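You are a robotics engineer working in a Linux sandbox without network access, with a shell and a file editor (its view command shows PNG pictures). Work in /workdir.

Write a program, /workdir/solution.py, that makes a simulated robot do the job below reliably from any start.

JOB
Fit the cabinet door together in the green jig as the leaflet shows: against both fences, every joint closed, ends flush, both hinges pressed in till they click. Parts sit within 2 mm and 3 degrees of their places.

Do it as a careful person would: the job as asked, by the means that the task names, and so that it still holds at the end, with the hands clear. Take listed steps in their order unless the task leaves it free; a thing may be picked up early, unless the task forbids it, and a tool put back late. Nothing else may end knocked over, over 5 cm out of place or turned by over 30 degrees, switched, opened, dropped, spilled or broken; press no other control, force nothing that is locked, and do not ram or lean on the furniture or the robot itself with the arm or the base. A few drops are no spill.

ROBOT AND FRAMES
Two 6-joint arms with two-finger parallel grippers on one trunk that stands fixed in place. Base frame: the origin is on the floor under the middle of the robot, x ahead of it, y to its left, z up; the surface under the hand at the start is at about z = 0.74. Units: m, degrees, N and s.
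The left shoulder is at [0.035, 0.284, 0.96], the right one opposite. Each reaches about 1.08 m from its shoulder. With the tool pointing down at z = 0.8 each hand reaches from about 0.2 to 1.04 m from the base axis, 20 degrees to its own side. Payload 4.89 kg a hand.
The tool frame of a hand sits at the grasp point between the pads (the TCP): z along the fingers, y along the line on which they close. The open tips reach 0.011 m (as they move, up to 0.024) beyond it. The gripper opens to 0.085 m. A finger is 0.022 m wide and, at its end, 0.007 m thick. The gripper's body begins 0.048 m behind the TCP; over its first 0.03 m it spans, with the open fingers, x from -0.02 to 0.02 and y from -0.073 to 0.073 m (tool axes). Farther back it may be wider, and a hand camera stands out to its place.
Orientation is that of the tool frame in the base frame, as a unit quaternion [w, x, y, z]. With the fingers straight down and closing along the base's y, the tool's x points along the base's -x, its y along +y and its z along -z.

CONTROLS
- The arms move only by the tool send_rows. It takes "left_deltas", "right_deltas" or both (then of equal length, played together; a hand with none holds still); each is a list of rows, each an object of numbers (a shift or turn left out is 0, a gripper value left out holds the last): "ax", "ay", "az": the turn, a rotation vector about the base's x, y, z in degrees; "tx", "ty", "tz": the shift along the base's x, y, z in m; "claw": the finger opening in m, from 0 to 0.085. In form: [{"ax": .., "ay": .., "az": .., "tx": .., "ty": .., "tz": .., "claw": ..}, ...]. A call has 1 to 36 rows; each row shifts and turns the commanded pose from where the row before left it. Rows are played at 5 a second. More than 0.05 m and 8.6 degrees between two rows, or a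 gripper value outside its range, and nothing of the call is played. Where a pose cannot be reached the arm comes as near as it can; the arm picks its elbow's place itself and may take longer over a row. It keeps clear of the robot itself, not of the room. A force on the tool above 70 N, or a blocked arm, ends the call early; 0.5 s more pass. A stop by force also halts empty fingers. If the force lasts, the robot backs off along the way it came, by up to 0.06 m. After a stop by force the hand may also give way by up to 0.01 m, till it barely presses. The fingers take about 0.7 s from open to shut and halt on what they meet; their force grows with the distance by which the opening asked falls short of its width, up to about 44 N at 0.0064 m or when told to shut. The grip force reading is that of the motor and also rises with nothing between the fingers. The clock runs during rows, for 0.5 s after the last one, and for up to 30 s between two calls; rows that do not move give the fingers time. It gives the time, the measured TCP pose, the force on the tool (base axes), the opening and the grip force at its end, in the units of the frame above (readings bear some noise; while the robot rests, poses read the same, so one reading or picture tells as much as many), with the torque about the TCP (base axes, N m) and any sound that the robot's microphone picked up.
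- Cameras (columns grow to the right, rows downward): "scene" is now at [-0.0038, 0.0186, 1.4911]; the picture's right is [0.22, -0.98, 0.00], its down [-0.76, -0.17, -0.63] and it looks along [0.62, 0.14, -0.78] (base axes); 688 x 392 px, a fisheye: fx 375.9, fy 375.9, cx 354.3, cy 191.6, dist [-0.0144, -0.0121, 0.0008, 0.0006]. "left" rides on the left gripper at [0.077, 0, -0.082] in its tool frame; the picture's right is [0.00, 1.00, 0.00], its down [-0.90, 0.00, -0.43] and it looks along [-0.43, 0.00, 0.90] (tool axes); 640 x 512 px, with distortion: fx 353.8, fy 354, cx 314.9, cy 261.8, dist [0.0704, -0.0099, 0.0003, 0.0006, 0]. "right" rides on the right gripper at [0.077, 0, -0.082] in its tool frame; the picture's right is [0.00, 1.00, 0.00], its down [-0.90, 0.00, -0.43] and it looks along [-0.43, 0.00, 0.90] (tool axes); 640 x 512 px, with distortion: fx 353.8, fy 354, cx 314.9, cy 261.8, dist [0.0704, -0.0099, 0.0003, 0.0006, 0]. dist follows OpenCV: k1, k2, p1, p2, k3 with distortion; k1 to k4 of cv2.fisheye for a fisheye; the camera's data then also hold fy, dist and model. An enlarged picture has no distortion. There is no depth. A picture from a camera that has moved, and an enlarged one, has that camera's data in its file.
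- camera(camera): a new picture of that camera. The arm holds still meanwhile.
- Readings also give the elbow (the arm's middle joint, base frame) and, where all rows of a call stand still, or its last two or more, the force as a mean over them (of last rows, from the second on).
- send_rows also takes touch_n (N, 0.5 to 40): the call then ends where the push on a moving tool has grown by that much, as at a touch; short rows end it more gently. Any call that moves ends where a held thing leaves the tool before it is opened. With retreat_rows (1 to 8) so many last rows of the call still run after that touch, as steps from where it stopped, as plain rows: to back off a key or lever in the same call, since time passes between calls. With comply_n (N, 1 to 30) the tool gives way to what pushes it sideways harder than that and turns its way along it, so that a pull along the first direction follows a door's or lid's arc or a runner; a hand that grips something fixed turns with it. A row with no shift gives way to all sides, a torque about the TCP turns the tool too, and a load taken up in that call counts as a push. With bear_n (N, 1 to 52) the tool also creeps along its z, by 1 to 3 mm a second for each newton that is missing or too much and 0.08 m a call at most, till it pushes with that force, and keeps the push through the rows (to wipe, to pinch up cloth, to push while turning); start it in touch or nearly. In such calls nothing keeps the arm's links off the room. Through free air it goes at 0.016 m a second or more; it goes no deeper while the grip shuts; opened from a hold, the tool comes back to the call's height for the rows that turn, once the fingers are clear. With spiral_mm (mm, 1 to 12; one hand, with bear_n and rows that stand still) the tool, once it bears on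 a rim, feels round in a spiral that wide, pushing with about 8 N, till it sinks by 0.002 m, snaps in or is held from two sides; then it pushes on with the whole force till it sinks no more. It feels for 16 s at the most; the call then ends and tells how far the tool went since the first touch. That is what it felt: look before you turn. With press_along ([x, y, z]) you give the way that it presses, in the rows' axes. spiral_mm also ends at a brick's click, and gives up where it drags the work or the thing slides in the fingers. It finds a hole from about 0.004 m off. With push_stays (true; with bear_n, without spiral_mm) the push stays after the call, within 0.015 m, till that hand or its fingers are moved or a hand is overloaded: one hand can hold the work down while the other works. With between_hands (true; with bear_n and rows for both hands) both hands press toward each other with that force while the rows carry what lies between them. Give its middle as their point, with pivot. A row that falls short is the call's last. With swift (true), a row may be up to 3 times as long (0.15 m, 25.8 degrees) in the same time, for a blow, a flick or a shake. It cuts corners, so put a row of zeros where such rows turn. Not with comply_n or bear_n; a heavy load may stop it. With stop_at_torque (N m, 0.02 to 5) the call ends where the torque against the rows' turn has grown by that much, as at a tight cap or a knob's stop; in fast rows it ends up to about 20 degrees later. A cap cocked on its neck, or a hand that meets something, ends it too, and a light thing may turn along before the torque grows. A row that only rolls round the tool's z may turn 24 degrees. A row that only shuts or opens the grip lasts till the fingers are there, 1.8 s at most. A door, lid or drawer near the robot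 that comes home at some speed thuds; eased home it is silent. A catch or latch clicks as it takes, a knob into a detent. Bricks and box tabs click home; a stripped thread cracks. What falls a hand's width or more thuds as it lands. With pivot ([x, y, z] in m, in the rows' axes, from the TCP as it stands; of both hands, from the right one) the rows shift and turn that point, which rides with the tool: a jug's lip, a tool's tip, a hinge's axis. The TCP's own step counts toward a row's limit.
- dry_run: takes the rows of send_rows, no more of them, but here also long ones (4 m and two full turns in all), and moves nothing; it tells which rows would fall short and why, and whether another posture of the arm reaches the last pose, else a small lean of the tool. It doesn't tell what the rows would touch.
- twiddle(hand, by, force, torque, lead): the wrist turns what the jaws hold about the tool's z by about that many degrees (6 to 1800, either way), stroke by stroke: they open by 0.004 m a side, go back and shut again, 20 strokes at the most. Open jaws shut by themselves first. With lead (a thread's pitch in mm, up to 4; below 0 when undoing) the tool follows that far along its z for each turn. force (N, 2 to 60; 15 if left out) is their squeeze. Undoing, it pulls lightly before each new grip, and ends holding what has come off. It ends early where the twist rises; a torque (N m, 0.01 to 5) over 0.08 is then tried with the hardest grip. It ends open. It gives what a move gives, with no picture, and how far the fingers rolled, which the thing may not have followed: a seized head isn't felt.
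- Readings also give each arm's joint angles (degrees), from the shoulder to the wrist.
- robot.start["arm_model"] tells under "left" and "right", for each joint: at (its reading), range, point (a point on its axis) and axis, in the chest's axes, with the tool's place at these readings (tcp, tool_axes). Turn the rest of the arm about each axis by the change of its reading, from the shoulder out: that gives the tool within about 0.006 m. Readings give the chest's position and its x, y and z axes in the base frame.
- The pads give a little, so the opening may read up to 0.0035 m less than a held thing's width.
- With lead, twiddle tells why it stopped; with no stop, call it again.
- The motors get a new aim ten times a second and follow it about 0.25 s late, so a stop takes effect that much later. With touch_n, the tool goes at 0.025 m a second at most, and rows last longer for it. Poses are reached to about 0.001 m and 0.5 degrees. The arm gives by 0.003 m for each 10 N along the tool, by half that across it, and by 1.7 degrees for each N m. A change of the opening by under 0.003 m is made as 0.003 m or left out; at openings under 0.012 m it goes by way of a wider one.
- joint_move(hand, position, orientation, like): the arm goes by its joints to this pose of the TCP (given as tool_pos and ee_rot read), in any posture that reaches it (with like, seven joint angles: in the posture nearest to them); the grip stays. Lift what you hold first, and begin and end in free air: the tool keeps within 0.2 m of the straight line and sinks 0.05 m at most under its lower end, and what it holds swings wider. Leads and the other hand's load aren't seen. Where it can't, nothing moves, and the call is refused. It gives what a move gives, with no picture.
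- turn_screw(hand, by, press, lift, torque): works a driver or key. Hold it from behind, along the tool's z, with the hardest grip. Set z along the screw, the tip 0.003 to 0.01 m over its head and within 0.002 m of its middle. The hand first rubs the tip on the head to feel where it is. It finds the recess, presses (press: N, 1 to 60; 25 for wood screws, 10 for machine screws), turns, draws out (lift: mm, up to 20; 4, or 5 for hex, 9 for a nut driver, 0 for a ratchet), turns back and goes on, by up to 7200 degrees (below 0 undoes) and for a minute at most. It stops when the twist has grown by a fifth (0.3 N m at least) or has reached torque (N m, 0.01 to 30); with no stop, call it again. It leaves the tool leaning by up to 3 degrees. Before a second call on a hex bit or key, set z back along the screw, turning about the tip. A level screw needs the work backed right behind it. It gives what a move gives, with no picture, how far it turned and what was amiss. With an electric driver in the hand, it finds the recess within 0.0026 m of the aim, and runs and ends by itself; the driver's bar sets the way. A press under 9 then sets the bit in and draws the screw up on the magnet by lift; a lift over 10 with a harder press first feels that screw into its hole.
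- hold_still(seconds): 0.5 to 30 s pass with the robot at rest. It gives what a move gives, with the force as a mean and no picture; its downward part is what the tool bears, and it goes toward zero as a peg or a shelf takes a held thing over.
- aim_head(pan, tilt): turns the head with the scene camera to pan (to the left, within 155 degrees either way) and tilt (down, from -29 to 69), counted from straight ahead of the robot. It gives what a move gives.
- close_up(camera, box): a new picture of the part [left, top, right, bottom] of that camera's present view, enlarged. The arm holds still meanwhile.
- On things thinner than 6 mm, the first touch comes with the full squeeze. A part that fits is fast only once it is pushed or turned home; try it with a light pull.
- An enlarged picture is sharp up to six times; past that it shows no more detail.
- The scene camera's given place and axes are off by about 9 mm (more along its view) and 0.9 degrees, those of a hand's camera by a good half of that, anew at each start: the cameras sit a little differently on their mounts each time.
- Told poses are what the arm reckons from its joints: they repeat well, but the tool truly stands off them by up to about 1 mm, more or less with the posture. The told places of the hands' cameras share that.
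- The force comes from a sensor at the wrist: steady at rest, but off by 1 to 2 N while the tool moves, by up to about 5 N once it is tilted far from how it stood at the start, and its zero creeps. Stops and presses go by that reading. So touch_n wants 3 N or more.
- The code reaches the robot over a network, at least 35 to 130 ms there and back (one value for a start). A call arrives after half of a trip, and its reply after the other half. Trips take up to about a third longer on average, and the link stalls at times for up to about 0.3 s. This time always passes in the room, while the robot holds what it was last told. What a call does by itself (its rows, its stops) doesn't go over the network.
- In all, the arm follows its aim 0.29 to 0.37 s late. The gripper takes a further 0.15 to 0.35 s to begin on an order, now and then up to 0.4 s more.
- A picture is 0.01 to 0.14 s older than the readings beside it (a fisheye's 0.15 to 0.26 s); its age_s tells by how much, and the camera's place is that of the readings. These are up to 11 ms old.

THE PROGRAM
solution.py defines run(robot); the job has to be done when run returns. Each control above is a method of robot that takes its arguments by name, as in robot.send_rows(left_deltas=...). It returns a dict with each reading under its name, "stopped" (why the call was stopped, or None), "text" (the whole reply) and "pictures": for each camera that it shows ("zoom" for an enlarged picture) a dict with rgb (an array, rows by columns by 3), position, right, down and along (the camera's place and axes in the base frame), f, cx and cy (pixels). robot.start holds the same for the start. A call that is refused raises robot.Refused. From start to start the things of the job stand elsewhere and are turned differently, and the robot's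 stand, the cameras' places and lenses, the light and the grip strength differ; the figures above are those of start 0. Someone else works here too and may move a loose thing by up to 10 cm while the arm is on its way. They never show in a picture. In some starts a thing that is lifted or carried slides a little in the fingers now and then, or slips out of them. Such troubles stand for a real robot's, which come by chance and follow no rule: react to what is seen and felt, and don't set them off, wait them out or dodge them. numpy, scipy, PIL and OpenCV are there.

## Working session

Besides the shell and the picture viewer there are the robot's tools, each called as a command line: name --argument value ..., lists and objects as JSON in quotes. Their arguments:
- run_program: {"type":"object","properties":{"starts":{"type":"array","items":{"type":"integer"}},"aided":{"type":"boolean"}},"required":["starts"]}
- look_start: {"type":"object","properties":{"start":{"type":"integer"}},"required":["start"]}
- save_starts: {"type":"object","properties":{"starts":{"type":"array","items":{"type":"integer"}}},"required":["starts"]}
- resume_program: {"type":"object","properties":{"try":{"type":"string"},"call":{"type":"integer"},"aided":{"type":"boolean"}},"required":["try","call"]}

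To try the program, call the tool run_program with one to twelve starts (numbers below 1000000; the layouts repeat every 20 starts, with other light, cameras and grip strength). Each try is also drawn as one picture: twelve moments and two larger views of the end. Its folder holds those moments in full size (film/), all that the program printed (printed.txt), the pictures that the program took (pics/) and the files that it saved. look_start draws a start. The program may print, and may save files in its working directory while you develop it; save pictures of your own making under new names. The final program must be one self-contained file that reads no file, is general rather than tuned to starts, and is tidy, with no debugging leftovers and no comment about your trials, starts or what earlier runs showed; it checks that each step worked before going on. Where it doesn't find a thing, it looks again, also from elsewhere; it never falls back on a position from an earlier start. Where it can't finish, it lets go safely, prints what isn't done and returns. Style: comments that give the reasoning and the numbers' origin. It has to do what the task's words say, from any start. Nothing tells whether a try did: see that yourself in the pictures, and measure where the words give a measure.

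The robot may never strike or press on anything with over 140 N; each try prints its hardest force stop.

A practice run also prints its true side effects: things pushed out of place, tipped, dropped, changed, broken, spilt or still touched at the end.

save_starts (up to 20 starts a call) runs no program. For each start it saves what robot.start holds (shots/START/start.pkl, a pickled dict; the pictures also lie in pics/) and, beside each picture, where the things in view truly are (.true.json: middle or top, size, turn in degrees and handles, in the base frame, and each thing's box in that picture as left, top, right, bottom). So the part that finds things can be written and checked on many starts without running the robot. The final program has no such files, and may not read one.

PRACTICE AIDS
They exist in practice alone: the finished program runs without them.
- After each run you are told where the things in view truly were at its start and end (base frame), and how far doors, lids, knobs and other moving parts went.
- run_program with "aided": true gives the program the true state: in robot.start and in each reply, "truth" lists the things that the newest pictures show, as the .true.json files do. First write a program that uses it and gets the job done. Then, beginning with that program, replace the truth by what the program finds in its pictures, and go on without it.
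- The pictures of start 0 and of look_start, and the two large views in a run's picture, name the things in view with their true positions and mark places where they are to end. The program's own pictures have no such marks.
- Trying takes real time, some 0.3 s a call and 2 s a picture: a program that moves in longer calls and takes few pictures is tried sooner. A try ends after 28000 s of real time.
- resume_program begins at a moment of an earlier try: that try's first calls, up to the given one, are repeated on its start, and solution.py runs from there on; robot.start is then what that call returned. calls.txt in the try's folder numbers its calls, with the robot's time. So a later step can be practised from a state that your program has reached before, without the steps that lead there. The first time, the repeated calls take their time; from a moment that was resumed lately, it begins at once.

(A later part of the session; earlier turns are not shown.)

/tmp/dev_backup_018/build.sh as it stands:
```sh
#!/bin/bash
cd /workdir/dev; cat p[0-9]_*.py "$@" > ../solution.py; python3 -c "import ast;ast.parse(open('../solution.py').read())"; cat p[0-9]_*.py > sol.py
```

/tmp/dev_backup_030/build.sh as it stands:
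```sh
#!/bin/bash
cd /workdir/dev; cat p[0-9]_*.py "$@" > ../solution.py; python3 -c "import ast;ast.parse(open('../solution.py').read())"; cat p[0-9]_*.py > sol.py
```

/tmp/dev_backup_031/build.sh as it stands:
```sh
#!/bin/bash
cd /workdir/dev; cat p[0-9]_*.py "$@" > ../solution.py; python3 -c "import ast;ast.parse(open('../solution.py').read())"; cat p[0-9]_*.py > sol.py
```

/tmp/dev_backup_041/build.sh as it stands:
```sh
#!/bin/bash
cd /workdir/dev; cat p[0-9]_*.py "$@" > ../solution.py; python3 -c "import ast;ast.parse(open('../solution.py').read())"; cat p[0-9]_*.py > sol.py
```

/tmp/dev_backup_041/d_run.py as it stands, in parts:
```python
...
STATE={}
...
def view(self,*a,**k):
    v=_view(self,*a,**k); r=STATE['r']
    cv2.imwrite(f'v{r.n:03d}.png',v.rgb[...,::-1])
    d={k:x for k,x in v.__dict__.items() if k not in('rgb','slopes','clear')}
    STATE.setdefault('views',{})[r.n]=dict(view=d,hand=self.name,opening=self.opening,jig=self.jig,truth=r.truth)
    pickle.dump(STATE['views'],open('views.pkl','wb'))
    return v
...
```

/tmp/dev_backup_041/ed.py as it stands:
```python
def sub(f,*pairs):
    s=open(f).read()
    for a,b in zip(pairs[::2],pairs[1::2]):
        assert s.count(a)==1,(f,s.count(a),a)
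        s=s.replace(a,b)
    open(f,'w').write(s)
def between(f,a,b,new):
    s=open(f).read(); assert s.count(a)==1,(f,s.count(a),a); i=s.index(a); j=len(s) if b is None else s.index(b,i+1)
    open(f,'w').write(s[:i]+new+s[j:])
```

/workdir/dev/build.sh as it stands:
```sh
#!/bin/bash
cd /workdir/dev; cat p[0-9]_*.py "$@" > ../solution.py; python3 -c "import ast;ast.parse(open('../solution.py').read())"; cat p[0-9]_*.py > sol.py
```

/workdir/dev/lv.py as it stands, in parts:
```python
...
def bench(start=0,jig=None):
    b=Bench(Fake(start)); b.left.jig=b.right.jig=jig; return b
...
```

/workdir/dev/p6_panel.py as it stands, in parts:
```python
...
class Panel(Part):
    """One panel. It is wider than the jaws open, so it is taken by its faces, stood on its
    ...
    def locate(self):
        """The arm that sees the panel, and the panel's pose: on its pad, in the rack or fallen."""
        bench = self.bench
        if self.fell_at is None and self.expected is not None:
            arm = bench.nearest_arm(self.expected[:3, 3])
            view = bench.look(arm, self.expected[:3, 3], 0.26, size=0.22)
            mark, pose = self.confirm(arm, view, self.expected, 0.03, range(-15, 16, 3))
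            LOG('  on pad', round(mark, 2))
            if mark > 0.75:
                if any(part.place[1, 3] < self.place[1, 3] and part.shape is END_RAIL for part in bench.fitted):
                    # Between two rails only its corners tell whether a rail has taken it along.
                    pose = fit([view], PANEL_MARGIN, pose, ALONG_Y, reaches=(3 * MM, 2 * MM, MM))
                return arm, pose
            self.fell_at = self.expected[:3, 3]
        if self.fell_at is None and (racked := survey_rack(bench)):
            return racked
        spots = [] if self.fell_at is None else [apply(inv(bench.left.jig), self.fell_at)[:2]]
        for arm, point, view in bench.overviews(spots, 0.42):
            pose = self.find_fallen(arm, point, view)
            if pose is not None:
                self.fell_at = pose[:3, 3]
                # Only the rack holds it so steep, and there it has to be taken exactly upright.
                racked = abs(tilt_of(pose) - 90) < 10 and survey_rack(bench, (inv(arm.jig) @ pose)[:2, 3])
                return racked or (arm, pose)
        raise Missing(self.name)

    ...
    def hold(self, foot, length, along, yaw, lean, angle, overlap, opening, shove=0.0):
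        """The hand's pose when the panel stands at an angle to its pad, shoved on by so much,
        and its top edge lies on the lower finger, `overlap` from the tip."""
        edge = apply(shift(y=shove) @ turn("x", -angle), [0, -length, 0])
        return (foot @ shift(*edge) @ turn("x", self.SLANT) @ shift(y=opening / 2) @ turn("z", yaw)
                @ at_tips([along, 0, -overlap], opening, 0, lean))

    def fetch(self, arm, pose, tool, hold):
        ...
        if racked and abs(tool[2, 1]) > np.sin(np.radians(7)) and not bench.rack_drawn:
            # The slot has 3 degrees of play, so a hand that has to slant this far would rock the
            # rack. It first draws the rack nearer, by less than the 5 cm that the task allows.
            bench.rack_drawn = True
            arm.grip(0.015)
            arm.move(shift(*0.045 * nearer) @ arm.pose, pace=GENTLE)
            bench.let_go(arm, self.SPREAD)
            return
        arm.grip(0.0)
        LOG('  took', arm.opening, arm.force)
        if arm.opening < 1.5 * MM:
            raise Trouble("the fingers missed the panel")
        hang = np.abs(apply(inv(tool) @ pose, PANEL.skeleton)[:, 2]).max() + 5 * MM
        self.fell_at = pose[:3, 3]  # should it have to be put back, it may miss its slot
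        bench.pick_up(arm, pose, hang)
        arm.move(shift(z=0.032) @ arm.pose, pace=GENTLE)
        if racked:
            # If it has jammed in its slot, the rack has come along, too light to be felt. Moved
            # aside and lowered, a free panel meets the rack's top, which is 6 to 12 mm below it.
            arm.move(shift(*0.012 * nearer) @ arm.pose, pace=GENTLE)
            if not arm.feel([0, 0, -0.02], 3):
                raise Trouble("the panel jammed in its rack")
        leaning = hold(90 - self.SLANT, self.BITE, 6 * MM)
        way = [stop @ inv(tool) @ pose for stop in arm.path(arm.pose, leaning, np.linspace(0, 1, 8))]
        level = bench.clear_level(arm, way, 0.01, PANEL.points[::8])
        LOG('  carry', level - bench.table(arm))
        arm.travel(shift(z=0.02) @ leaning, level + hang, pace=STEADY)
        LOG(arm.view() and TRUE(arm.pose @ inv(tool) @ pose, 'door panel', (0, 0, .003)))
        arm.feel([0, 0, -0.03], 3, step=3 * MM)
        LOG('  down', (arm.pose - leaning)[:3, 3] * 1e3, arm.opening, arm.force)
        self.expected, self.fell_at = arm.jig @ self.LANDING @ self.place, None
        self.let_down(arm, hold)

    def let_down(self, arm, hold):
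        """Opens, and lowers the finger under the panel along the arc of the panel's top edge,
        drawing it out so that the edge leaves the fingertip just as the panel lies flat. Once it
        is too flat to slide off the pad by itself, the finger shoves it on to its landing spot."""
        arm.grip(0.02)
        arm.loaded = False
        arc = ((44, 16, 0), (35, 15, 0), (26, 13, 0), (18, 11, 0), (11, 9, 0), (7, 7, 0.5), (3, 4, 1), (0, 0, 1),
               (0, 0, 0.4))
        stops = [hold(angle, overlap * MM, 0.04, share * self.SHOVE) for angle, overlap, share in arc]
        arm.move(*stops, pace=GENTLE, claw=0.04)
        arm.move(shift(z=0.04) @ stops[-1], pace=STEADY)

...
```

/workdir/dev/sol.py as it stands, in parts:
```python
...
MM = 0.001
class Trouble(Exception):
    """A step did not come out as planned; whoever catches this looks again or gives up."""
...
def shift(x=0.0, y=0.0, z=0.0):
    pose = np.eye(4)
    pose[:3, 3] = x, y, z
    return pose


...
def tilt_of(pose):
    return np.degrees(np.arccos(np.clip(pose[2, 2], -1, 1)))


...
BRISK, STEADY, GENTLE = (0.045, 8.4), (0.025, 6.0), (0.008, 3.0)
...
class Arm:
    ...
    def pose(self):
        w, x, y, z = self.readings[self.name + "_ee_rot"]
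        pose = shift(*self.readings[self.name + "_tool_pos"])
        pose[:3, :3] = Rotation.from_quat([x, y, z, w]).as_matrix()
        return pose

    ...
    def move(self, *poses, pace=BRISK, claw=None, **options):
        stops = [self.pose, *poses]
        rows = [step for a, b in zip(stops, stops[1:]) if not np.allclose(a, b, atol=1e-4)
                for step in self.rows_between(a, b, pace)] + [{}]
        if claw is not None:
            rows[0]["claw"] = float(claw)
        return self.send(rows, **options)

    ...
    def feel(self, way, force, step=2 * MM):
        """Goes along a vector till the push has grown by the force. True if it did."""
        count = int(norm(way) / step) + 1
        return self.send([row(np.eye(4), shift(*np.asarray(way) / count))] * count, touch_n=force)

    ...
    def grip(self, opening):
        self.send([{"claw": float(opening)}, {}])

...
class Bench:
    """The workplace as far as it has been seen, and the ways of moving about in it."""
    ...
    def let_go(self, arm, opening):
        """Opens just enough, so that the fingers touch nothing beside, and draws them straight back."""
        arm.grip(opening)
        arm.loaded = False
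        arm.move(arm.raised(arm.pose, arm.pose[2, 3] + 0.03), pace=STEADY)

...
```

run_program --starts '[49,40,1300,1123,1243,1147]'

```text
start 49: the program ran to its end; ended at 1281 s after 673 calls; force stops 0; side effects: none; picture: runs/051_start49/film.png
truly, at the start (base frame, m): bored stile middle [0.837, 0.333, 0.749], turned 1.0 degrees; plain stile middle [0.872, 0.442, 0.749], turned 1.0 degrees; end rail middle [0.799, -0.219, 0.749], turned -21.0 degrees; middle rail middle [0.641, -0.121, 0.749], turned 4.0 degrees; end rail middle [0.71, -0.383, 0.749], turned -17.0 degrees; door panel middle [0.94, -0.244, 0.801], turned 0.0 degrees; door panel middle [1.009, -0.238, 0.801], turned 0.0 degrees; press-in hinge middle [0.705, 0.511, 0.749], turned 23.0 degrees; press-in hinge middle [0.842, 0.612, 0.749], turned 62.0 degrees; hinge holder middle [0.82, 0.53, 0.751], turned 0.0 degrees
truly, at the end (base frame, m): bored stile middle [0.912, 0.099, 0.761], turned -90.0 degrees; plain stile middle [0.738, 0.1, 0.761], turned -90.0 degrees; end rail middle [0.825, 0.24, 0.761], turned -90.0 degrees; middle rail middle [0.825, 0.1, 0.761], turned 90.0 degrees; end rail middle [0.825, -0.041, 0.761], turned 90.0 degrees; door panel middle [0.824, 0.17, 0.761], turned 90.0 degrees; door panel middle [0.824, 0.03, 0.761], turned -91.0 degrees; press-in hinge middle [0.919, -0.001, 0.802], turned -90.0 degrees; press-in hinge middle [0.919, 0.199, 0.802], turned -90.0 degrees; hinge holder middle [0.82, 0.53, 0.751], turned 0.0 degrees
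first panel: the panel jammed in its rack
first panel: the first panel stands where the right hand cannot take it
first panel: the first panel stands where the right hand cannot take it
first panel: the first panel stands where the right hand cannot take it
first panel: the first panel stands where the right hand cannot take it
first panel: the first panel stands where the right hand cannot take it
second hinge: a part slipped out of the fingers

start 40: the program ran to its end; ended at 854 s after 464 calls; force stops 0; side effects: none; picture: runs/051_start40/film.png
truly, at the start (base frame, m): bored stile middle [0.751, 0.284, 0.749], turned 4.0 degrees; plain stile middle [0.742, 0.381, 0.749], turned 0.0 degrees; end rail middle [0.7, -0.216, 0.749], turned -108.0 degrees; middle rail middle [0.964, -0.128, 0.749], turned 166.0 degrees; end rail middle [0.671, -0.361, 0.749], turned 69.0 degrees; door panel middle [0.825, -0.28, 0.801], turned 0.0 degrees; door panel middle [0.895, -0.28, 0.801], turned 0.0 degrees; press-in hinge middle [0.733, 0.586, 0.749], turned 179.0 degrees; press-in hinge middle [0.813, 0.574, 0.749], turned -118.0 degrees; panel holder middle [0.86, -0.28, 0.757], turned -90.0 degrees; hinge holder middle [0.79, 0.49, 0.751], turned 2.0 degrees
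truly, at the end (base frame, m):

start 1300: the program ran to its end; ended at 988 s after 519 calls; force stops 0; side effects: none; picture: runs/051_start1300/film.png
truly, at the start (base frame, m): bored stile middle [0.751, 0.284, 0.749], turned 4.0 degrees; plain stile middle [0.742, 0.381, 0.749], turned 0.0 degrees; end rail middle [0.7, -0.216, 0.749], turned -108.0 degrees; middle rail middle [0.964, -0.128, 0.749], turned 166.0 degrees; end rail middle [0.671, -0.361, 0.749], turned 69.0 degrees; door panel middle [0.825, -0.28, 0.801], turned 0.0 degrees; door panel middle [0.895, -0.28, 0.801], turned 0.0 degrees; press-in hinge middle [0.733, 0.586, 0.749], turned 179.0 degrees; press-in hinge middle [0.813, 0.574, 0.749], turned -118.0 degrees; hinge holder middle [0.79, 0.49, 0.751], turned 2.0 degrees; panel holder middle [0.86, -0.28, 0.757], turned -90.0 degrees
truly, at the end (base frame, m): 
first hinge: a part slipped out of the fingers
first hinge: a part slipped out of the fingers

start 1123: the program ran to its end; ended at 929 s after 556 calls; force stops 0; side effects: none; picture: runs/051_start1123/film.png
truly, at the start (base frame, m): bored stile middle [0.819, 0.256, 0.749], turned -177.0 degrees; plain stile middle [0.64, 0.349, 0.749], turned -1.0 degrees; end rail middle [0.505, -0.515, 0.749], turned 76.0 degrees; middle rail middle [0.509, -0.24, 0.749], turned -98.0 degrees; end rail middle [0.59, -0.363, 0.749], turned 160.0 degrees; door panel middle [0.738, -0.306, 0.801], turned -90.0 degrees; door panel middle [0.801, -0.336, 0.801], turned -90.0 degrees; press-in hinge middle [0.575, 0.514, 0.749], turned -25.0 degrees; press-in hinge middle [0.687, 0.533, 0.749], turned -155.0 degrees; panel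 holder middle [0.769, -0.321, 0.757], turned -115.0 degrees; hinge holder middle [0.62, 0.43, 0.751], turned 0.0 degrees
truly, at the end (base frame, m): bored stile middle [0.712, 0.0, 0.761], turned -90.0 degrees; plain stile middle [0.538, 0.0, 0.761], turned -90.0 degrees; end rail middle [0.625, -0.14, 0.761], turned 90.0 degrees; middle rail middle [0.625, -0.001, 0.761], turned -90.0 degrees; end rail middle [0.625, 0.14, 0.761], turned -90.0 degrees; door panel middle [0.624, 0.07, 0.761], turned -90.0 degrees; door panel middle [0.624, -0.069, 0.761], turned -90.0 degrees; press-in hinge middle [0.719, -0.1, 0.802], turned -90.0 degrees; press-in hinge middle [0.719, 0.1, 0.802], turned -90.0 degrees; hinge holder middle [0.62, 0.43, 0.751], turned 0.0 degrees; panel holder middle [0.769, -0.321, 0.757], turned -115.0 degrees
bored stile: a part slipped out of the fingers
bored stile: a part slipped out of the fingers
second end rail: a part slipped out of the fingers

start 1243: the program ran to its end; ended at 856 s after 486 calls; force stops 0; side effects: none; picture: runs/051_start1243/film.png
truly, at the start (base frame, m): bored stile middle [0.819, 0.256, 0.749], turned -177.0 degrees; plain stile middle [0.64, 0.349, 0.749], turned -1.0 degrees; end rail middle [0.505, -0.515, 0.749], turned 76.0 degrees; middle rail middle [0.509, -0.24, 0.749], turned -98.0 degrees; end rail middle [0.59, -0.363, 0.749], turned 160.0 degrees; door panel middle [0.738, -0.306, 0.801], turned -90.0 degrees; door panel middle [0.801, -0.336, 0.801], turned -90.0 degrees; press-in hinge middle [0.575, 0.514, 0.749], turned -25.0 degrees; press-in hinge middle [0.687, 0.533, 0.749], turned -155.0 degrees; panel holder middle [0.769, -0.321, 0.757], turned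 -115.0 degrees; hinge holder middle [0.62, 0.43, 0.751], turned 0.0 degrees
truly, at the end (base frame, m): bored stile middle [0.712, 0.0, 0.761], turned -90.0 degrees; plain stile middle [0.538, 0.0, 0.761], turned -90.0 degrees; end rail middle [0.625, 0.14, 0.761], turned -90.0 degrees; middle rail middle [0.625, 0.0, 0.761], turned -90.0 degrees; end rail middle [0.625, -0.14, 0.761], turned 90.0 degrees; door panel middle [0.624, 0.07, 0.761], turned -90.0 degrees; door panel middle [0.624, -0.071, 0.761], turned -90.0 degrees; press-in hinge middle [0.719, -0.1, 0.802], turned -90.0 degrees; press-in hinge middle [0.719, 0.1, 0.802], turned -90.0 degrees; hinge holder middle [0.62, 0.43, 0.751], turned 0.0 degrees; panel holder middle [0.769, -0.321, 0.757], turned -115.0 degrees
bored stile: the bored stile is no longer where it was
second hinge: a part slipped out of the fingers

start 1147: the program ran to its end; ended at 883 s after 488 calls; force stops 0; side effects: none; picture: runs/051_start1147/film.png
truly, at the start (base frame, m): bored stile middle [0.714, 0.293, 0.749], turned -1.0 degrees; plain stile middle [0.824, 0.396, 0.749], turned 7.0 degrees; end rail middle [0.622, -0.307, 0.749], turned -89.0 degrees; middle rail middle [0.613, -0.224, 0.749], turned -75.0 degrees; end rail middle [0.705, -0.465, 0.749], turned -92.0 degrees; door panel middle [0.796, -0.279, 0.801], turned 0.0 degrees; door panel middle [0.861, -0.255, 0.801], turned 0.0 degrees; press-in hinge middle [0.78, 0.638, 0.749], turned -150.0 degrees; press-in hinge middle [0.883, 0.569, 0.749], turned 45.0 degrees; panel holder middle [0.829, -0.267, 0.757], turned -69.0 degrees; hinge holder middle [0.769, 0.525, 0.751], turned -10.0 degrees
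truly, at the end (base frame, m):
```

```bash
cd /workdir/dev; grep -c DONE ../runs/051_*/log.txt; awk '/-- first panel/{f=1} /-- middle rail/{exit} f' ../runs/051_start49/log.txt | cut -c1-150 | head -75; echo; awk '/-- second panel/{f=1} /-- second end/{exit} f' ../runs/051_start49/log.txt | cut -c1-150 | head -20
```

```text
../runs/051_start1123/log.txt:1
../runs/051_start1147/log.txt:1
../runs/051_start1243/log.txt:1
../runs/051_start1300/log.txt:1
../runs/051_start40/log.txt:1
../runs/051_start49/log.txt:1
[118 210s] -- first panel
[124 220s]   rack 0.52 [0.59 0.5 ]
[124 220s] first panel right miss [ 112.01 -414.42   42.6 ] -65.51 at [ 938.92 -242.91  801.17] yaw -84.9 tilt 90.0
[124 220s]   plan 0 0.106 0 0 0
[126 224s]   last look 0.72
[130 231s]   took 0.0061 [0.2 0.1 0.3]
[133 238s] TROUBLE the panel jammed in its rack
[133 238s] -- first panel
[140 250s]   fallen rough 0.74 [ 0.96 -0.24  0.82]
[144 256s]   fallen 0.61
[144 256s] first panel right miss [ 139.08 -412.83   52.16] -80.09 at [ 960.88 -241.81  812.83] yaw -84.7 tilt 45.4
[144 256s] TROUBLE the first panel stands where the right hand cannot take it
[144 256s] -- first panel
[146 262s]   fallen rough 0.73 [ 0.96 -0.24  0.82]
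[150 267s]   fallen 0.61
[150 267s] first panel right miss [ 139.26 -412.64   52.48] -80.48 at [ 961.08 -241.62  813.16] yaw -84.9 tilt 44.9
[150 267s]   drag clear [-24.52  -4.88] 0 90
[156 282s]   dragged [ 0.31  0.43 -4.55] [-0.8  0.1 -0.8]
[157 284s] -- first panel
[160 289s]   fallen rough 0.73 [ 0.95 -0.24  0.82]
[164 294s]   fallen 0.6
[164 294s] first panel right miss [ 138.85 -412.81   52.38] -80.45 at [ 960.65 -241.77  813.05] yaw -85.1 tilt 45.3
[164 294s] TROUBLE the first panel stands where the right hand cannot take it
[164 294s] -- first panel
[166 299s]   fallen rough 0.73 [ 0.96 -0.24  0.82]
[170 304s]   fallen 0.63
[170 304s] first panel right miss [ 138.89 -413.     52.17] -80.35 at [ 960.69 -241.98  812.85] yaw -84.9 tilt 45.3
[170 304s] TROUBLE the first panel stands where the right hand cannot take it
[170 304s] -- first panel
[172 309s]   fallen rough 0.73 [ 0.96 -0.24  0.82]
[176 314s]   fallen 0.62
[176 314s] first panel right miss [ 139.03 -413.01   52.44] -80.2 at [ 960.84 -241.99  813.12] yaw -84.7 tilt 45.2
[176 314s] TROUBLE the first panel stands where the right hand cannot take it
[176 314s] -- first panel
[178 319s]   fallen rough 0.74 [ 0.96 -0.24  0.82]
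[182 325s]   fallen 0.6
[182 325s] first panel right miss [ 139.03 -412.53   52.76] -80.67 at [ 960.87 -241.48  813.48] yaw -85.1 tilt 44.1
[182 325s]   drag clear [-24.52  -4.88] 0 90
[188 340s]   dragged [-0.52 -0.01 -5.11] [-0.6  0.4  0. ]
[189 342s] -- first panel
[192 347s]   fallen rough 0.72 [ 0.96 -0.24  0.82]
[196 353s]   fallen 0.6
[196 353s] first panel right miss [ 139.98 -412.55   52.4 ] -80.45 at [ 961.81 -241.49  813.1 ] yaw -85.1 tilt 44.6
[196 353s]   drag clear [-24.52  -4.88] 0 90
[200 365s]   dragged [ 0.51  0.21 -4.07] [-1.   0.3 -0.4]
[201 367s] -- first panel
[204 372s]   fallen rough 0.72 [ 0.96 -0.24  0.82]
[208 378s]   fallen 0.59
[208 378s] first panel right miss [ 139.94 -412.65   52.58] -80.44 at [ 961.75 -241.61  813.27] yaw -85.1 tilt 45.0
[208 378s] TROUBLE the first panel stands where the right hand cannot take it
[208 378s] -- first panel
[210 382s]   fallen rough 0.73 [ 0.96 -0.24  0.82]
[214 388s]   fallen 0.59
[214 388s] first panel right miss [ 140.08 -412.69   52.47] -80.6 at [ 961.93 -241.63  813.2 ] yaw -85.1 tilt 43.8
[214 388s]   plan 66 0.134 0 10 0
[216 396s]   last look 0.47
[219 402s]   took 0.0077 [ 0.1 -2.9  4.4]
[220 404s]   carry 0.12900000061704986
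[223 415s] at [798.74 158.25 824.33] yaw -179.1 tilt 100.9
[224 417s]   down [0.07 0.74 3.29] 0.0061 [0.1 0.  0.5]
[227 427s] -- first panel
[230 435s]   on pad 0.68
[232 437s]   fallen rough 0.91 [0.81 0.16 0.77]
[236 443s]   fallen 0.84
[236 443s] first panel left miss [-13.26  -6.33   5.23] 9.2 at [810.83 163.52 766.86] yaw 9.0 tilt 9.0
[236 443s]   pinch [0.81 0.14 0.76] 0 (180, 0) 0.789
[239 450s]   pinch down [-0.46 -0.56 -1.23]
[242 459s]   pinch down [-0.09 -0.21 -1.94]
[247 464s]   squeezed -0.005 [array([-0.8, 10.2,  0.8]), array([ -1.5, -11.6,  -2.5])]
[248 467s]   carried [array([ 0.9, 10.7, -0.1]), array([ -0.2, -10.3,  -1.2])]
[251 476s] -- first panel
[254 480s]   fallen rough 0.93 [0.81 0.14 0.76]
[258 486s]   fallen 0.92
[258 486s] first panel left miss [-14.68 -31.61   0.95] -0.27 at [809.5  138.33 762.59] yaw -0.3 tilt 7.1
[264 499s]   dragged [0.92 0.46 0.06] [-2.  -0.9  4.2]

[304 574s] -- second panel
[310 584s]   rack 0.56 [0.51 0.09 0.07 0.06]
[310 584s] second panel right miss [ 206.77 -291.8    42.6 ] 54.02 at [1027.98 -259.52  801.17] yaw 69.6 tilt 90.0
[310 584s]   plan 40 0.106 0 -40 180
[312 589s]   last look 0.49
[316 596s]   took 0.0061 [-0.1 -1.  -2. ]
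[319 601s]   carry 0.049000000000000044
[322 616s] at [812.09  26.89 823.77] yaw -0.3 tilt 55.0
[323 618s]   down [1.94 0.89 8.29] 0.0061 [-0.8 -0.6 -1.8]
[326 627s] -- second panel
[329 639s]   on pad 0.91
[329 639s] second panel left miss [-13.81 -13.3   -0.1 ] -4.0 at [810.29  17.01 761.57] yaw -4.0 tilt 0.0
[334 649s]   dragged [0.11 0.27 0.06] [-2.  -0.6  4.7]
[335 650s] -- second panel
[338 654s]   on pad 0.97
[338 654s] second panel left miss [-1.46 -0.5   0.  ] -2.89 at [822.64  29.81 761.67] yaw -2.9 tilt 0.0
[346 666s]   dragged [0.68 0.34 0.16] [-2.5 -1.5  5.2]
[347 668s] -- second panel
[350 672s]   on pad 0.97
[350 672s] second panel left miss [-1.2  -0.75  0.  ] -2.82 at [822.89  29.56 761.67] yaw -2.9 tilt 0.0
```

```bash
cd /workdir/dev; sed -n 129,138p ../runs/051_start49/calls.txt; cat > d_probe.py <<'E'
np.set_printoptions(precision=2,suppress=True,linewidth=170)
def LOG(*a): print(*a)
def run(robot):
    def show(r):
        t=robot.camera(camera='right')['truth']
        print(np.array(r['right_tool_pos'])*1e3,r['right_contact_force'],r['right_ft_torque'],r['right_grip_width'],r['stopped'],[(t['centre'],t['tilt'],t['foot_top_z']) for t in t if 'panel' in t['name'] and t['centre'][1]<0])
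    show(robot.start); print(robot.start['text'][:300])
E
./build.sh d_probe.py
```

```text
129 229.5 s send_rows
130 231.2 s send_rows
131 233.3 s send_rows
132 234.8 s send_rows
133 237.7 s send_rows
134 241.0 s send_rows
135 242.1 s send_rows
136 243.6 s send_rows
137 245.1 s send_rows
138 248.4 s send_rows
```

resume_program --try "051_start49" --call 133 --aided true

```text
start 49: the program ran to its end; ended at 238 s after 1 calls; force stops 0; side effects: door panel is still touched; picture: runs/052_start49/film.png
truly, at the start (base frame, m): bored stile middle [0.837, 0.333, 0.749], turned 1.0 degrees; plain stile middle [0.872, 0.442, 0.749], turned 1.0 degrees; end rail middle [0.799, -0.219, 0.749], turned -21.0 degrees; middle rail middle [0.641, -0.121, 0.749], turned 4.0 degrees; end rail middle [0.71, -0.383, 0.749], turned -17.0 degrees; door panel middle [0.94, -0.244, 0.801], turned 0.0 degrees; door panel middle [1.009, -0.238, 0.801], turned 0.0 degrees; press-in hinge middle [0.705, 0.511, 0.749], turned 23.0 degrees; press-in hinge middle [0.842, 0.612, 0.749], turned 62.0 degrees; hinge holder middle [0.82, 0.53, 0.751], turned 0.0 degrees
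truly, at the end (base frame, m): bored stile middle [0.912, 0.1, 0.761], turned -90.0 degrees; plain stile middle [0.872, 0.442, 0.749], turned 1.0 degrees; end rail middle [0.825, 0.24, 0.761], turned -90.0 degrees; middle rail middle [0.641, -0.121, 0.749], turned 4.0 degrees; end rail middle [0.71, -0.383, 0.749], turned -17.0 degrees; door panel middle [0.928, -0.245, 0.801], turned -175.0 degrees; door panel middle [0.999, -0.239, 0.801], turned -13.0 degrees; press-in hinge middle [0.705, 0.511, 0.749], turned 23.0 degrees; press-in hinge middle [0.842, 0.612, 0.749], turned 62.0 degrees; panel holder middle [0.964, -0.242, 0.757], turned -85.0 degrees; hinge holder middle [0.82, 0.53, 0.751], turned 0.0 degrees
[ 927.6 -243.3  868.4] [0.2, -0.1, 0.0] [0.01, 0.0, 0.03] 0.0061 None [([0.928, -0.245, 0.801], 90, [0.748, 0.854]), ([0.999, -0.239, 0.801], 90, [0.748, 0.854]), ([0.964, -0.242, 0.757], 0, [0.74, 0.774])]
clock: 237.7
left_tool_pos: [0.5001, 0.4999, 0.9993]
left_ee_rot: [0.001, 0.0, 1.0, -0.001]
left_contact_force: [-0.2, 0.7, -0.2]
left_ft_torque: [-0.11, -0.05, 0.0]
left_grip_width: 0.0851
left_gripper_force: 0.0
left_joint angles: [-27.8, -5.3, 0.0, 116.5, 111.2, 89.8, -27.8]
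left_elbow: [0.029, 0
```

```bash
cd /workdir/dev; cat > q.py <<'E'
from ed import *
between('p6_panel.py','''        racked = abs(tilt_of(pose) - 90) < 1
''','''        arm.grip(0.0)
''','''        # The rack's slots have 3 degrees of play; a grip that slants more than that rocks the rack.
        slant = np.degrees(np.arcsin(abs(tool[2, 1]))) if abs(tilt_of(pose) - 90) < 1 else 0
        nearer = pose[:3, 2] * np.sign(pose[:3, 2] @ (arm.base - pose[:3, 3]))
        if slant > 7 and not bench.rack_drawn:
            self.draw_rack(arm, nearer)
            return
''')
between('p6_panel.py','''        if racked:
''','''        leaning = hold(90 - self.SLANT, self.BITE, 6 * MM)
        way''','''        if slant > 4:
            self.check_free(arm, nearer)
''')
sub('p6_panel.py','''    def let_down(self, arm, hold):''','''    def draw_rack(self, arm, direction):
        """Draws the rack nearer by its panel, held loosely, so that the hand can stand straighter.
        Done once, this stays within the 5 cm that the task allows."""
        self.bench.rack_drawn = True
        arm.grip(0.015)
        arm.move(shift(*0.045 * direction) @ arm.pose, pace=GENTLE)
        self.bench.let_go(arm, self.SPREAD)

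    @staticmethod
    def check_free(arm, direction):
        """A panel that jams in its slot takes the rack along, which is too light to be felt. Moved
        aside and lowered, a free panel meets the rack's top, 6 to 12 mm below it."""
        aside = shift(*0.012 * direction)
        arm.move(aside @ arm.pose, pace=GENTLE)
        if not arm.feel([0, 0, -0.018], 3):
            arm.move(inv(aside) @ arm.pose, pace=GENTLE)
            arm.source = None  # it is still in its slot, and has to go straight down
            raise Trouble("the panel did not come out of its rack")

    def let_down(self, arm, hold):''')
E
python3 q.py; ./build.sh d_run.py; cat > hook.py <<'E'
STATE['steps'][:]=STATE['steps'][:5]
_lg=Bench.let_go
def show(arm):
    arm.view(); LOG('TRUTH',[(t['centre'],t['yaw'],t['tilt']) for t in STATE['r'].truth if 'panel' in t['name'] and t['centre'][1]<0],arm.force)
_dr=Panel.draw_rack
def dr(self,arm,d): show(arm); _dr(self,arm,d); show(arm)
Panel.draw_rack=dr
_cf=Panel.check_free
def cf(arm,d): show(arm); _cf(arm,d); show(arm)
Panel.check_free=staticmethod(cf)
E
```

```text
(no output)
```

run_program --starts '[49,1029]' --aided true

```text
start 49: the program ran to its end; ended at 462 s after 253 calls; force stops 0; side effects: none; picture: runs/053_start49/film.png
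truly, at the start (base frame, m): bored stile middle [0.837, 0.333, 0.749], turned 1.0 degrees; plain stile middle [0.872, 0.442, 0.749], turned 1.0 degrees; end rail middle [0.799, -0.219, 0.749], turned -21.0 degrees; middle rail middle [0.641, -0.121, 0.749], turned 4.0 degrees; end rail middle [0.71, -0.383, 0.749], turned -17.0 degrees; door panel middle [0.94, -0.244, 0.801], turned 0.0 degrees; door panel middle [1.009, -0.238, 0.801], turned 0.0 degrees; press-in hinge middle [0.705, 0.511, 0.749], turned 23.0 degrees; press-in hinge middle [0.842, 0.612, 0.749], turned 62.0 degrees; hinge holder middle [0.82, 0.53, 0.751], turned 0.0 degrees
truly, at the end (base frame, m): bored stile middle [0.912, 0.1, 0.761], turned -90.0 degrees; plain stile middle [0.872, 0.442, 0.749], turned 1.0 degrees; end rail middle [0.825, 0.24, 0.761], turned -90.0 degrees; middle rail middle [0.825, 0.101, 0.761], turned 90.0 degrees; end rail middle [0.71, -0.383, 0.749], turned -17.0 degrees; door panel middle [0.825, 0.17, 0.761], turned -91.0 degrees; door panel middle [0.826, 0.03, 0.761], turned -91.0 degrees; press-in hinge middle [0.705, 0.511, 0.749], turned 23.0 degrees; press-in hinge middle [0.842, 0.612, 0.749], turned 62.0 degrees; hinge holder middle [0.82, 0.53, 0.751], turned 0.0 degrees
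bored stile: a part slipped out of the fingers

start 1029: the program ran to its end; ended at 477 s after 254 calls; force stops 0; side effects: none; picture: runs/053_start1029/film.png
truly, at the start (base frame, m): bored stile middle [0.837, 0.333, 0.749], turned 1.0 degrees; plain stile middle [0.872, 0.442, 0.749], turned 1.0 degrees; end rail middle [0.799, -0.219, 0.749], turned -21.0 degrees; middle rail middle [0.641, -0.121, 0.749], turned 4.0 degrees; end rail middle [0.71, -0.384, 0.749], turned -17.0 degrees; door panel middle [0.939, -0.245, 0.801], turned 0.0 degrees; door panel middle [1.009, -0.239, 0.801], turned 0.0 degrees; press-in hinge middle [0.705, 0.511, 0.749], turned 23.0 degrees; press-in hinge middle [0.842, 0.612, 0.749], turned 62.0 degrees
truly, at the end (base frame, m): bored stile middle [0.912, 0.1, 0.761], turned -90.0 degrees; plain stile middle [0.872, 0.442, 0.749], turned 1.0 degrees; end rail middle [0.825, 0.24, 0.761], turned -90.0 degrees; middle rail middle [0.825, 0.099, 0.761], turned 90.0 degrees; end rail middle [0.71, -0.384, 0.749], turned -17.0 degrees; door panel middle [0.825, 0.17, 0.761], turned -89.0 degrees; door panel middle [0.825, 0.03, 0.761], turned -90.0 degrees; press-in hinge middle [0.705, 0.511, 0.749], turned 23.0 degrees; press-in hinge middle [0.842, 0.612, 0.749], turned 62.0 degrees; hinge holder middle [0.82, 0.53, 0.751], turned 0.0 degrees
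```

```bash
cd /workdir/dev; ls; grep TRUTH ../runs/053_start*/log.txt | cut -c1-260 | head -60
```

```text
build.sh
c1.py
cal0.pkl
cal14.pkl
cam.py
d_collect.py
d_fine.py
d_probe.py
d_run.py
ds.py
e1.py
e2.py
e3.py
ed.py
final.sh
g1.py
g2.py
g3.py
g4.py
h1.py
h2.py
h3.py
h4.py
hinge_pairs.pkl
hook.py
hook_cal.txt
hook_drop.txt
hook_probe.txt
href0.pkl
href1.pkl
lint.py
log.sh
logs.sh
ls.py
lv.py
mont.py
off.py
p1_geometry.py
p2_vision.py
p3_arm.py
p4_bench.py
p5_wood.py
p6_panel.py
p7_hinge.py
p8_job.py
pl.sh
q.py
res.sh
resume.txt
score.py
sol.py
t1.py
t10.py
t11.py
t12.py
t13.py
t14.py
t15.py
t16.py
t17.py
t18.py
t2.py
t3.py
t4.py
t5.py
t6.py
t7.py
t8.py
t9.py
xlib.py
../runs/053_start1029/log.txt:[210 393s] TRUTH [([1.009, -0.239, 0.801], 2.0, 90), ([0.974, -0.242, 0.757], -85.0, 0)] [-0.2  0.2  0.6]
../runs/053_start1029/log.txt:[215 401s] TRUTH [([0.972, -0.241, 0.801], -175.0, 93), ([0.939, -0.244, 0.757], -85.0, 0)] [-0.3  0.4 -0.6]
../runs/053_start1029/log.txt:[228 423s] TRUTH [([0.976, -0.241, 0.834], -175.0, 95), ([0.945, -0.244, 0.757], -85.0, 0)] [-0.2  0.1  0.2]
../runs/053_start1029/log.txt:[231 426s] TRUTH [([0.964, -0.242, 0.827], -175.0, 96), ([0.945, -0.244, 0.757], -85.0, 0)] [-0.4  0.1  0.4]
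../runs/053_start49/log.txt:[210 383s] TRUTH [([1.009, -0.238, 0.801], 4.0, 90), ([0.974, -0.241, 0.757], -85.0, 0)] [-0.6  0.   0.1]
../runs/053_start49/log.txt:[215 390s] TRUTH [([0.973, -0.241, 0.801], -175.0, 93), ([0.94, -0.244, 0.757], -85.0, 0)] [-0.7 -0.2 -0.9]
../runs/053_start49/log.txt:[228 411s] TRUTH [([0.976, -0.241, 0.833], -174.0, 96), ([0.945, -0.244, 0.757], -84.0, 0)] [-0.3 -0.5 -1. ]
../runs/053_start49/log.txt:[231 414s] TRUTH [([0.964, -0.242, 0.827], -174.0, 96), ([0.945, -0.244, 0.757], -84.0, 0)] [-0.3 -0.5  0.1]
```

```bash
cd /workdir/dev; cat hook.py; cat final.sh; grep -n "def draw_rack" -A60 p*.py | head -100
```

```text
STATE['steps'][:]=STATE['steps'][:5]
_lg=Bench.let_go
def show(arm):
    arm.view(); LOG('TRUTH',[(t['centre'],t['yaw'],t['tilt']) for t in STATE['r'].truth if 'panel' in t['name'] and t['centre'][1]<0],arm.force)
_dr=Panel.draw_rack
def dr(self,arm,d): show(arm); _dr(self,arm,d); show(arm)
Panel.draw_rack=dr
_cf=Panel.check_free
def cf(arm,d): show(arm); _cf(arm,d); show(arm)
Panel.check_free=staticmethod(cf)
#!/bin/bash
# builds the final, stripped solution.py
cd /workdir/dev; cat p[0-9]_*.py | grep -v -E '^\s*(LOG|SAVE)\(' | python3 -c "
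import sys,re
s=sys.stdin.read(); s=re.sub(r'\n{4,}','\n\n\n',s).rstrip()+'\n'; open('../solution.py','w').write(s)"
python3 lint.py
p6_panel.py:213:    def draw_rack(self, arm, direction):
p6_panel.py-214-        """Draws the rack nearer by its panel, held loosely, so that the hand can stand straighter.
p6_panel.py-215-        Done once, this stays within the 5 cm that the task allows."""
p6_panel.py-216-        self.bench.rack_drawn = True
p6_panel.py-217-        arm.grip(0.015)
p6_panel.py-218-        arm.move(shift(*0.045 * direction) @ arm.pose, pace=GENTLE)
p6_panel.py-219-        self.bench.let_go(arm, self.SPREAD)
p6_panel.py-220-
p6_panel.py-221-    @staticmethod
p6_panel.py-222-    def check_free(arm, direction):
p6_panel.py-223-        """A panel that jams in its slot takes the rack along, which is too light to be felt. Moved
p6_panel.py-224-        aside and lowered, a free panel meets the rack's top, 6 to 12 mm below it."""
p6_panel.py-225-        aside = shift(*0.012 * direction)
p6_panel.py-226-        arm.move(aside @ arm.pose, pace=GENTLE)
p6_panel.py-227-        if not arm.feel([0, 0, -0.018], 3):
p6_panel.py-228-            arm.move(inv(aside) @ arm.pose, pace=GENTLE)
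p6_panel.py-229-            arm.source = None  # it is still in its slot, and has to go straight down
p6_panel.py-230-            raise Trouble("the panel did not come out of its rack")
p6_panel.py-231-
p6_panel.py-232-    def let_down(self, arm, hold):
p6_panel.py-233-        """Opens, and lowers the finger under the panel along the arc of the panel's top edge,
p6_panel.py-234-        drawing it out so that the edge leaves the fingertip just as the panel lies flat. Once it
p6_panel.py-235-        is too flat to slide off the pad by itself, the finger shoves it on to its landing spot."""
p6_panel.py-236-        arm.grip(0.02)
p6_panel.py-237-        arm.loaded = False
p6_panel.py-238-        arc = ((44, 16, 0), (35, 15, 0), (26, 13, 0), (18, 11, 0), (11, 9, 0), (7, 7, 0.5), (3, 4, 1), (0, 0, 1),
p6_panel.py-239-               (0, 0, 0.4))
p6_panel.py-240-        stops = [hold(angle, overlap * MM, 0.04, share * self.SHOVE) for angle, overlap, share in arc]
p6_panel.py-241-        arm.move(*stops, pace=GENTLE, claw=0.04)
p6_panel.py-242-        arm.move(shift(z=0.04) @ stops[-1], pace=STEADY)
p6_panel.py-243-
p6_panel.py-244-    def slide_home(self, arm, pose):
p6_panel.py-245-        """Drags the panel to its place: it has 2 mm of play each way, so no stop marks that."""
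p6_panel.py-246-        goal = self.aim(arm, pose)
p6_panel.py-247-        level = shift(*pose[:2, 3], goal[2, 3]) @ turn("z", yaw_of(pose))
p6_panel.py-248-        way = [level, nudged(level, np.r_[0, 0, 0, turn_between(level, goal)]), goal]
p6_panel.py-249-        if norm(turn_between(level, goal)) > 4:
p6_panel.py-250-            way[1] = arm.jig @ self.LANDING @ self.place  # its corners turn clear of the frame
p6_panel.py-251-        # Pressed over the pad, a panel that hangs down from it comes level.
p6_panel.py-252-        offset = (inv(goal) @ level)[:2, 3].clip([-0.012, -0.018], [0.012, 0.018])
p6_panel.py-253-        point = apply(inv(level) @ goal, [*offset, 6 * MM])
p6_panel.py-254-        grasp = self.fingertips(arm, point, level, goal)
p6_panel.py-255-        self.expected, self.fell_at = arm.jig @ self.place, None
p6_panel.py-256-        self.bench.drag(arm, [stop @ grasp for stop in way], free=-arm.jig[:3, 0] - 0.5 * arm.jig[:3, 1])
p6_panel.py-257-
p6_panel.py-258-    def centre(self):
p6_panel.py-259-        """The plain stile may have pushed the panel ahead of it, and now hides its last edge.
p6_panel.py-260-        So the panel is slid to the bottom of the far groove, and from there back by its 2 mm of
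p6_panel.py-261-        play, plus the 1.2 mm that arm and pads give."""
p6_panel.py-262-        arm = self.bench.nearest_arm(self.expected[:3, 3])
p6_panel.py-263-        self.bench.use(arm)
p6_panel.py-264-        place = arm.jig @ self.place
p6_panel.py-265-        grasp = self.fingertips(arm, [0, 0, 6 * MM], place, place)
p6_panel.py-266-        for start, end in ((-2, 3), (3, -0.2)):
p6_panel.py-267-            self.bench.drag(arm, [place @ shift(x * MM) @ grasp for x in (start, end)])
p6_panel.py-268-
p6_panel.py-269-    def fingertips(self, arm, point, start, end):
p6_panel.py-270-        """The hand's pose, in the panel's frame, in which to drag it from start to end."""
p6_panel.py-271-        grasps = [grasp for grasp in (at_tips(point, DRAG_OPENING, yaw) for yaw in (-90, 90))
p6_panel.py-272-                  if arm.slides(start @ grasp, end @ grasp)]
p6_panel.py-273-        if not grasps:
```

```bash
cd /workdir/dev; mv hook.py hook_rack.txt 2>/dev/null; ./final.sh; wc ../solution.py; python3 -m py_compile ../solution.py && echo compiled; grep -n -i -E "truth|LOG\(|SAVE\(|pickle|aided|STATE" ../solution.py | head; md5sum ../solution.py; cp ../solution.py /tmp/solution_final_b.py; rm -rf /tmp/dev_backup_054; mkdir /tmp/dev_backup_054; cp p*.py /tmp/dev_backup_054/
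```

```text
2181 lines; debug words: ['open(', 'open(', 'open(', 'open(']
UNUSED __init__ {'self'}
UNUSED table {'self'}
UNUSED let_go {'self'}
never used: {'run'}
  2181  15000 116874 ../solution.py
compiled
549:    profile = np.median(np.log(paleness(view, points[seen]) + 10), axis=0)
408dbf1e0b873fc3c7ffe35e972f4792  ../solution.py
```

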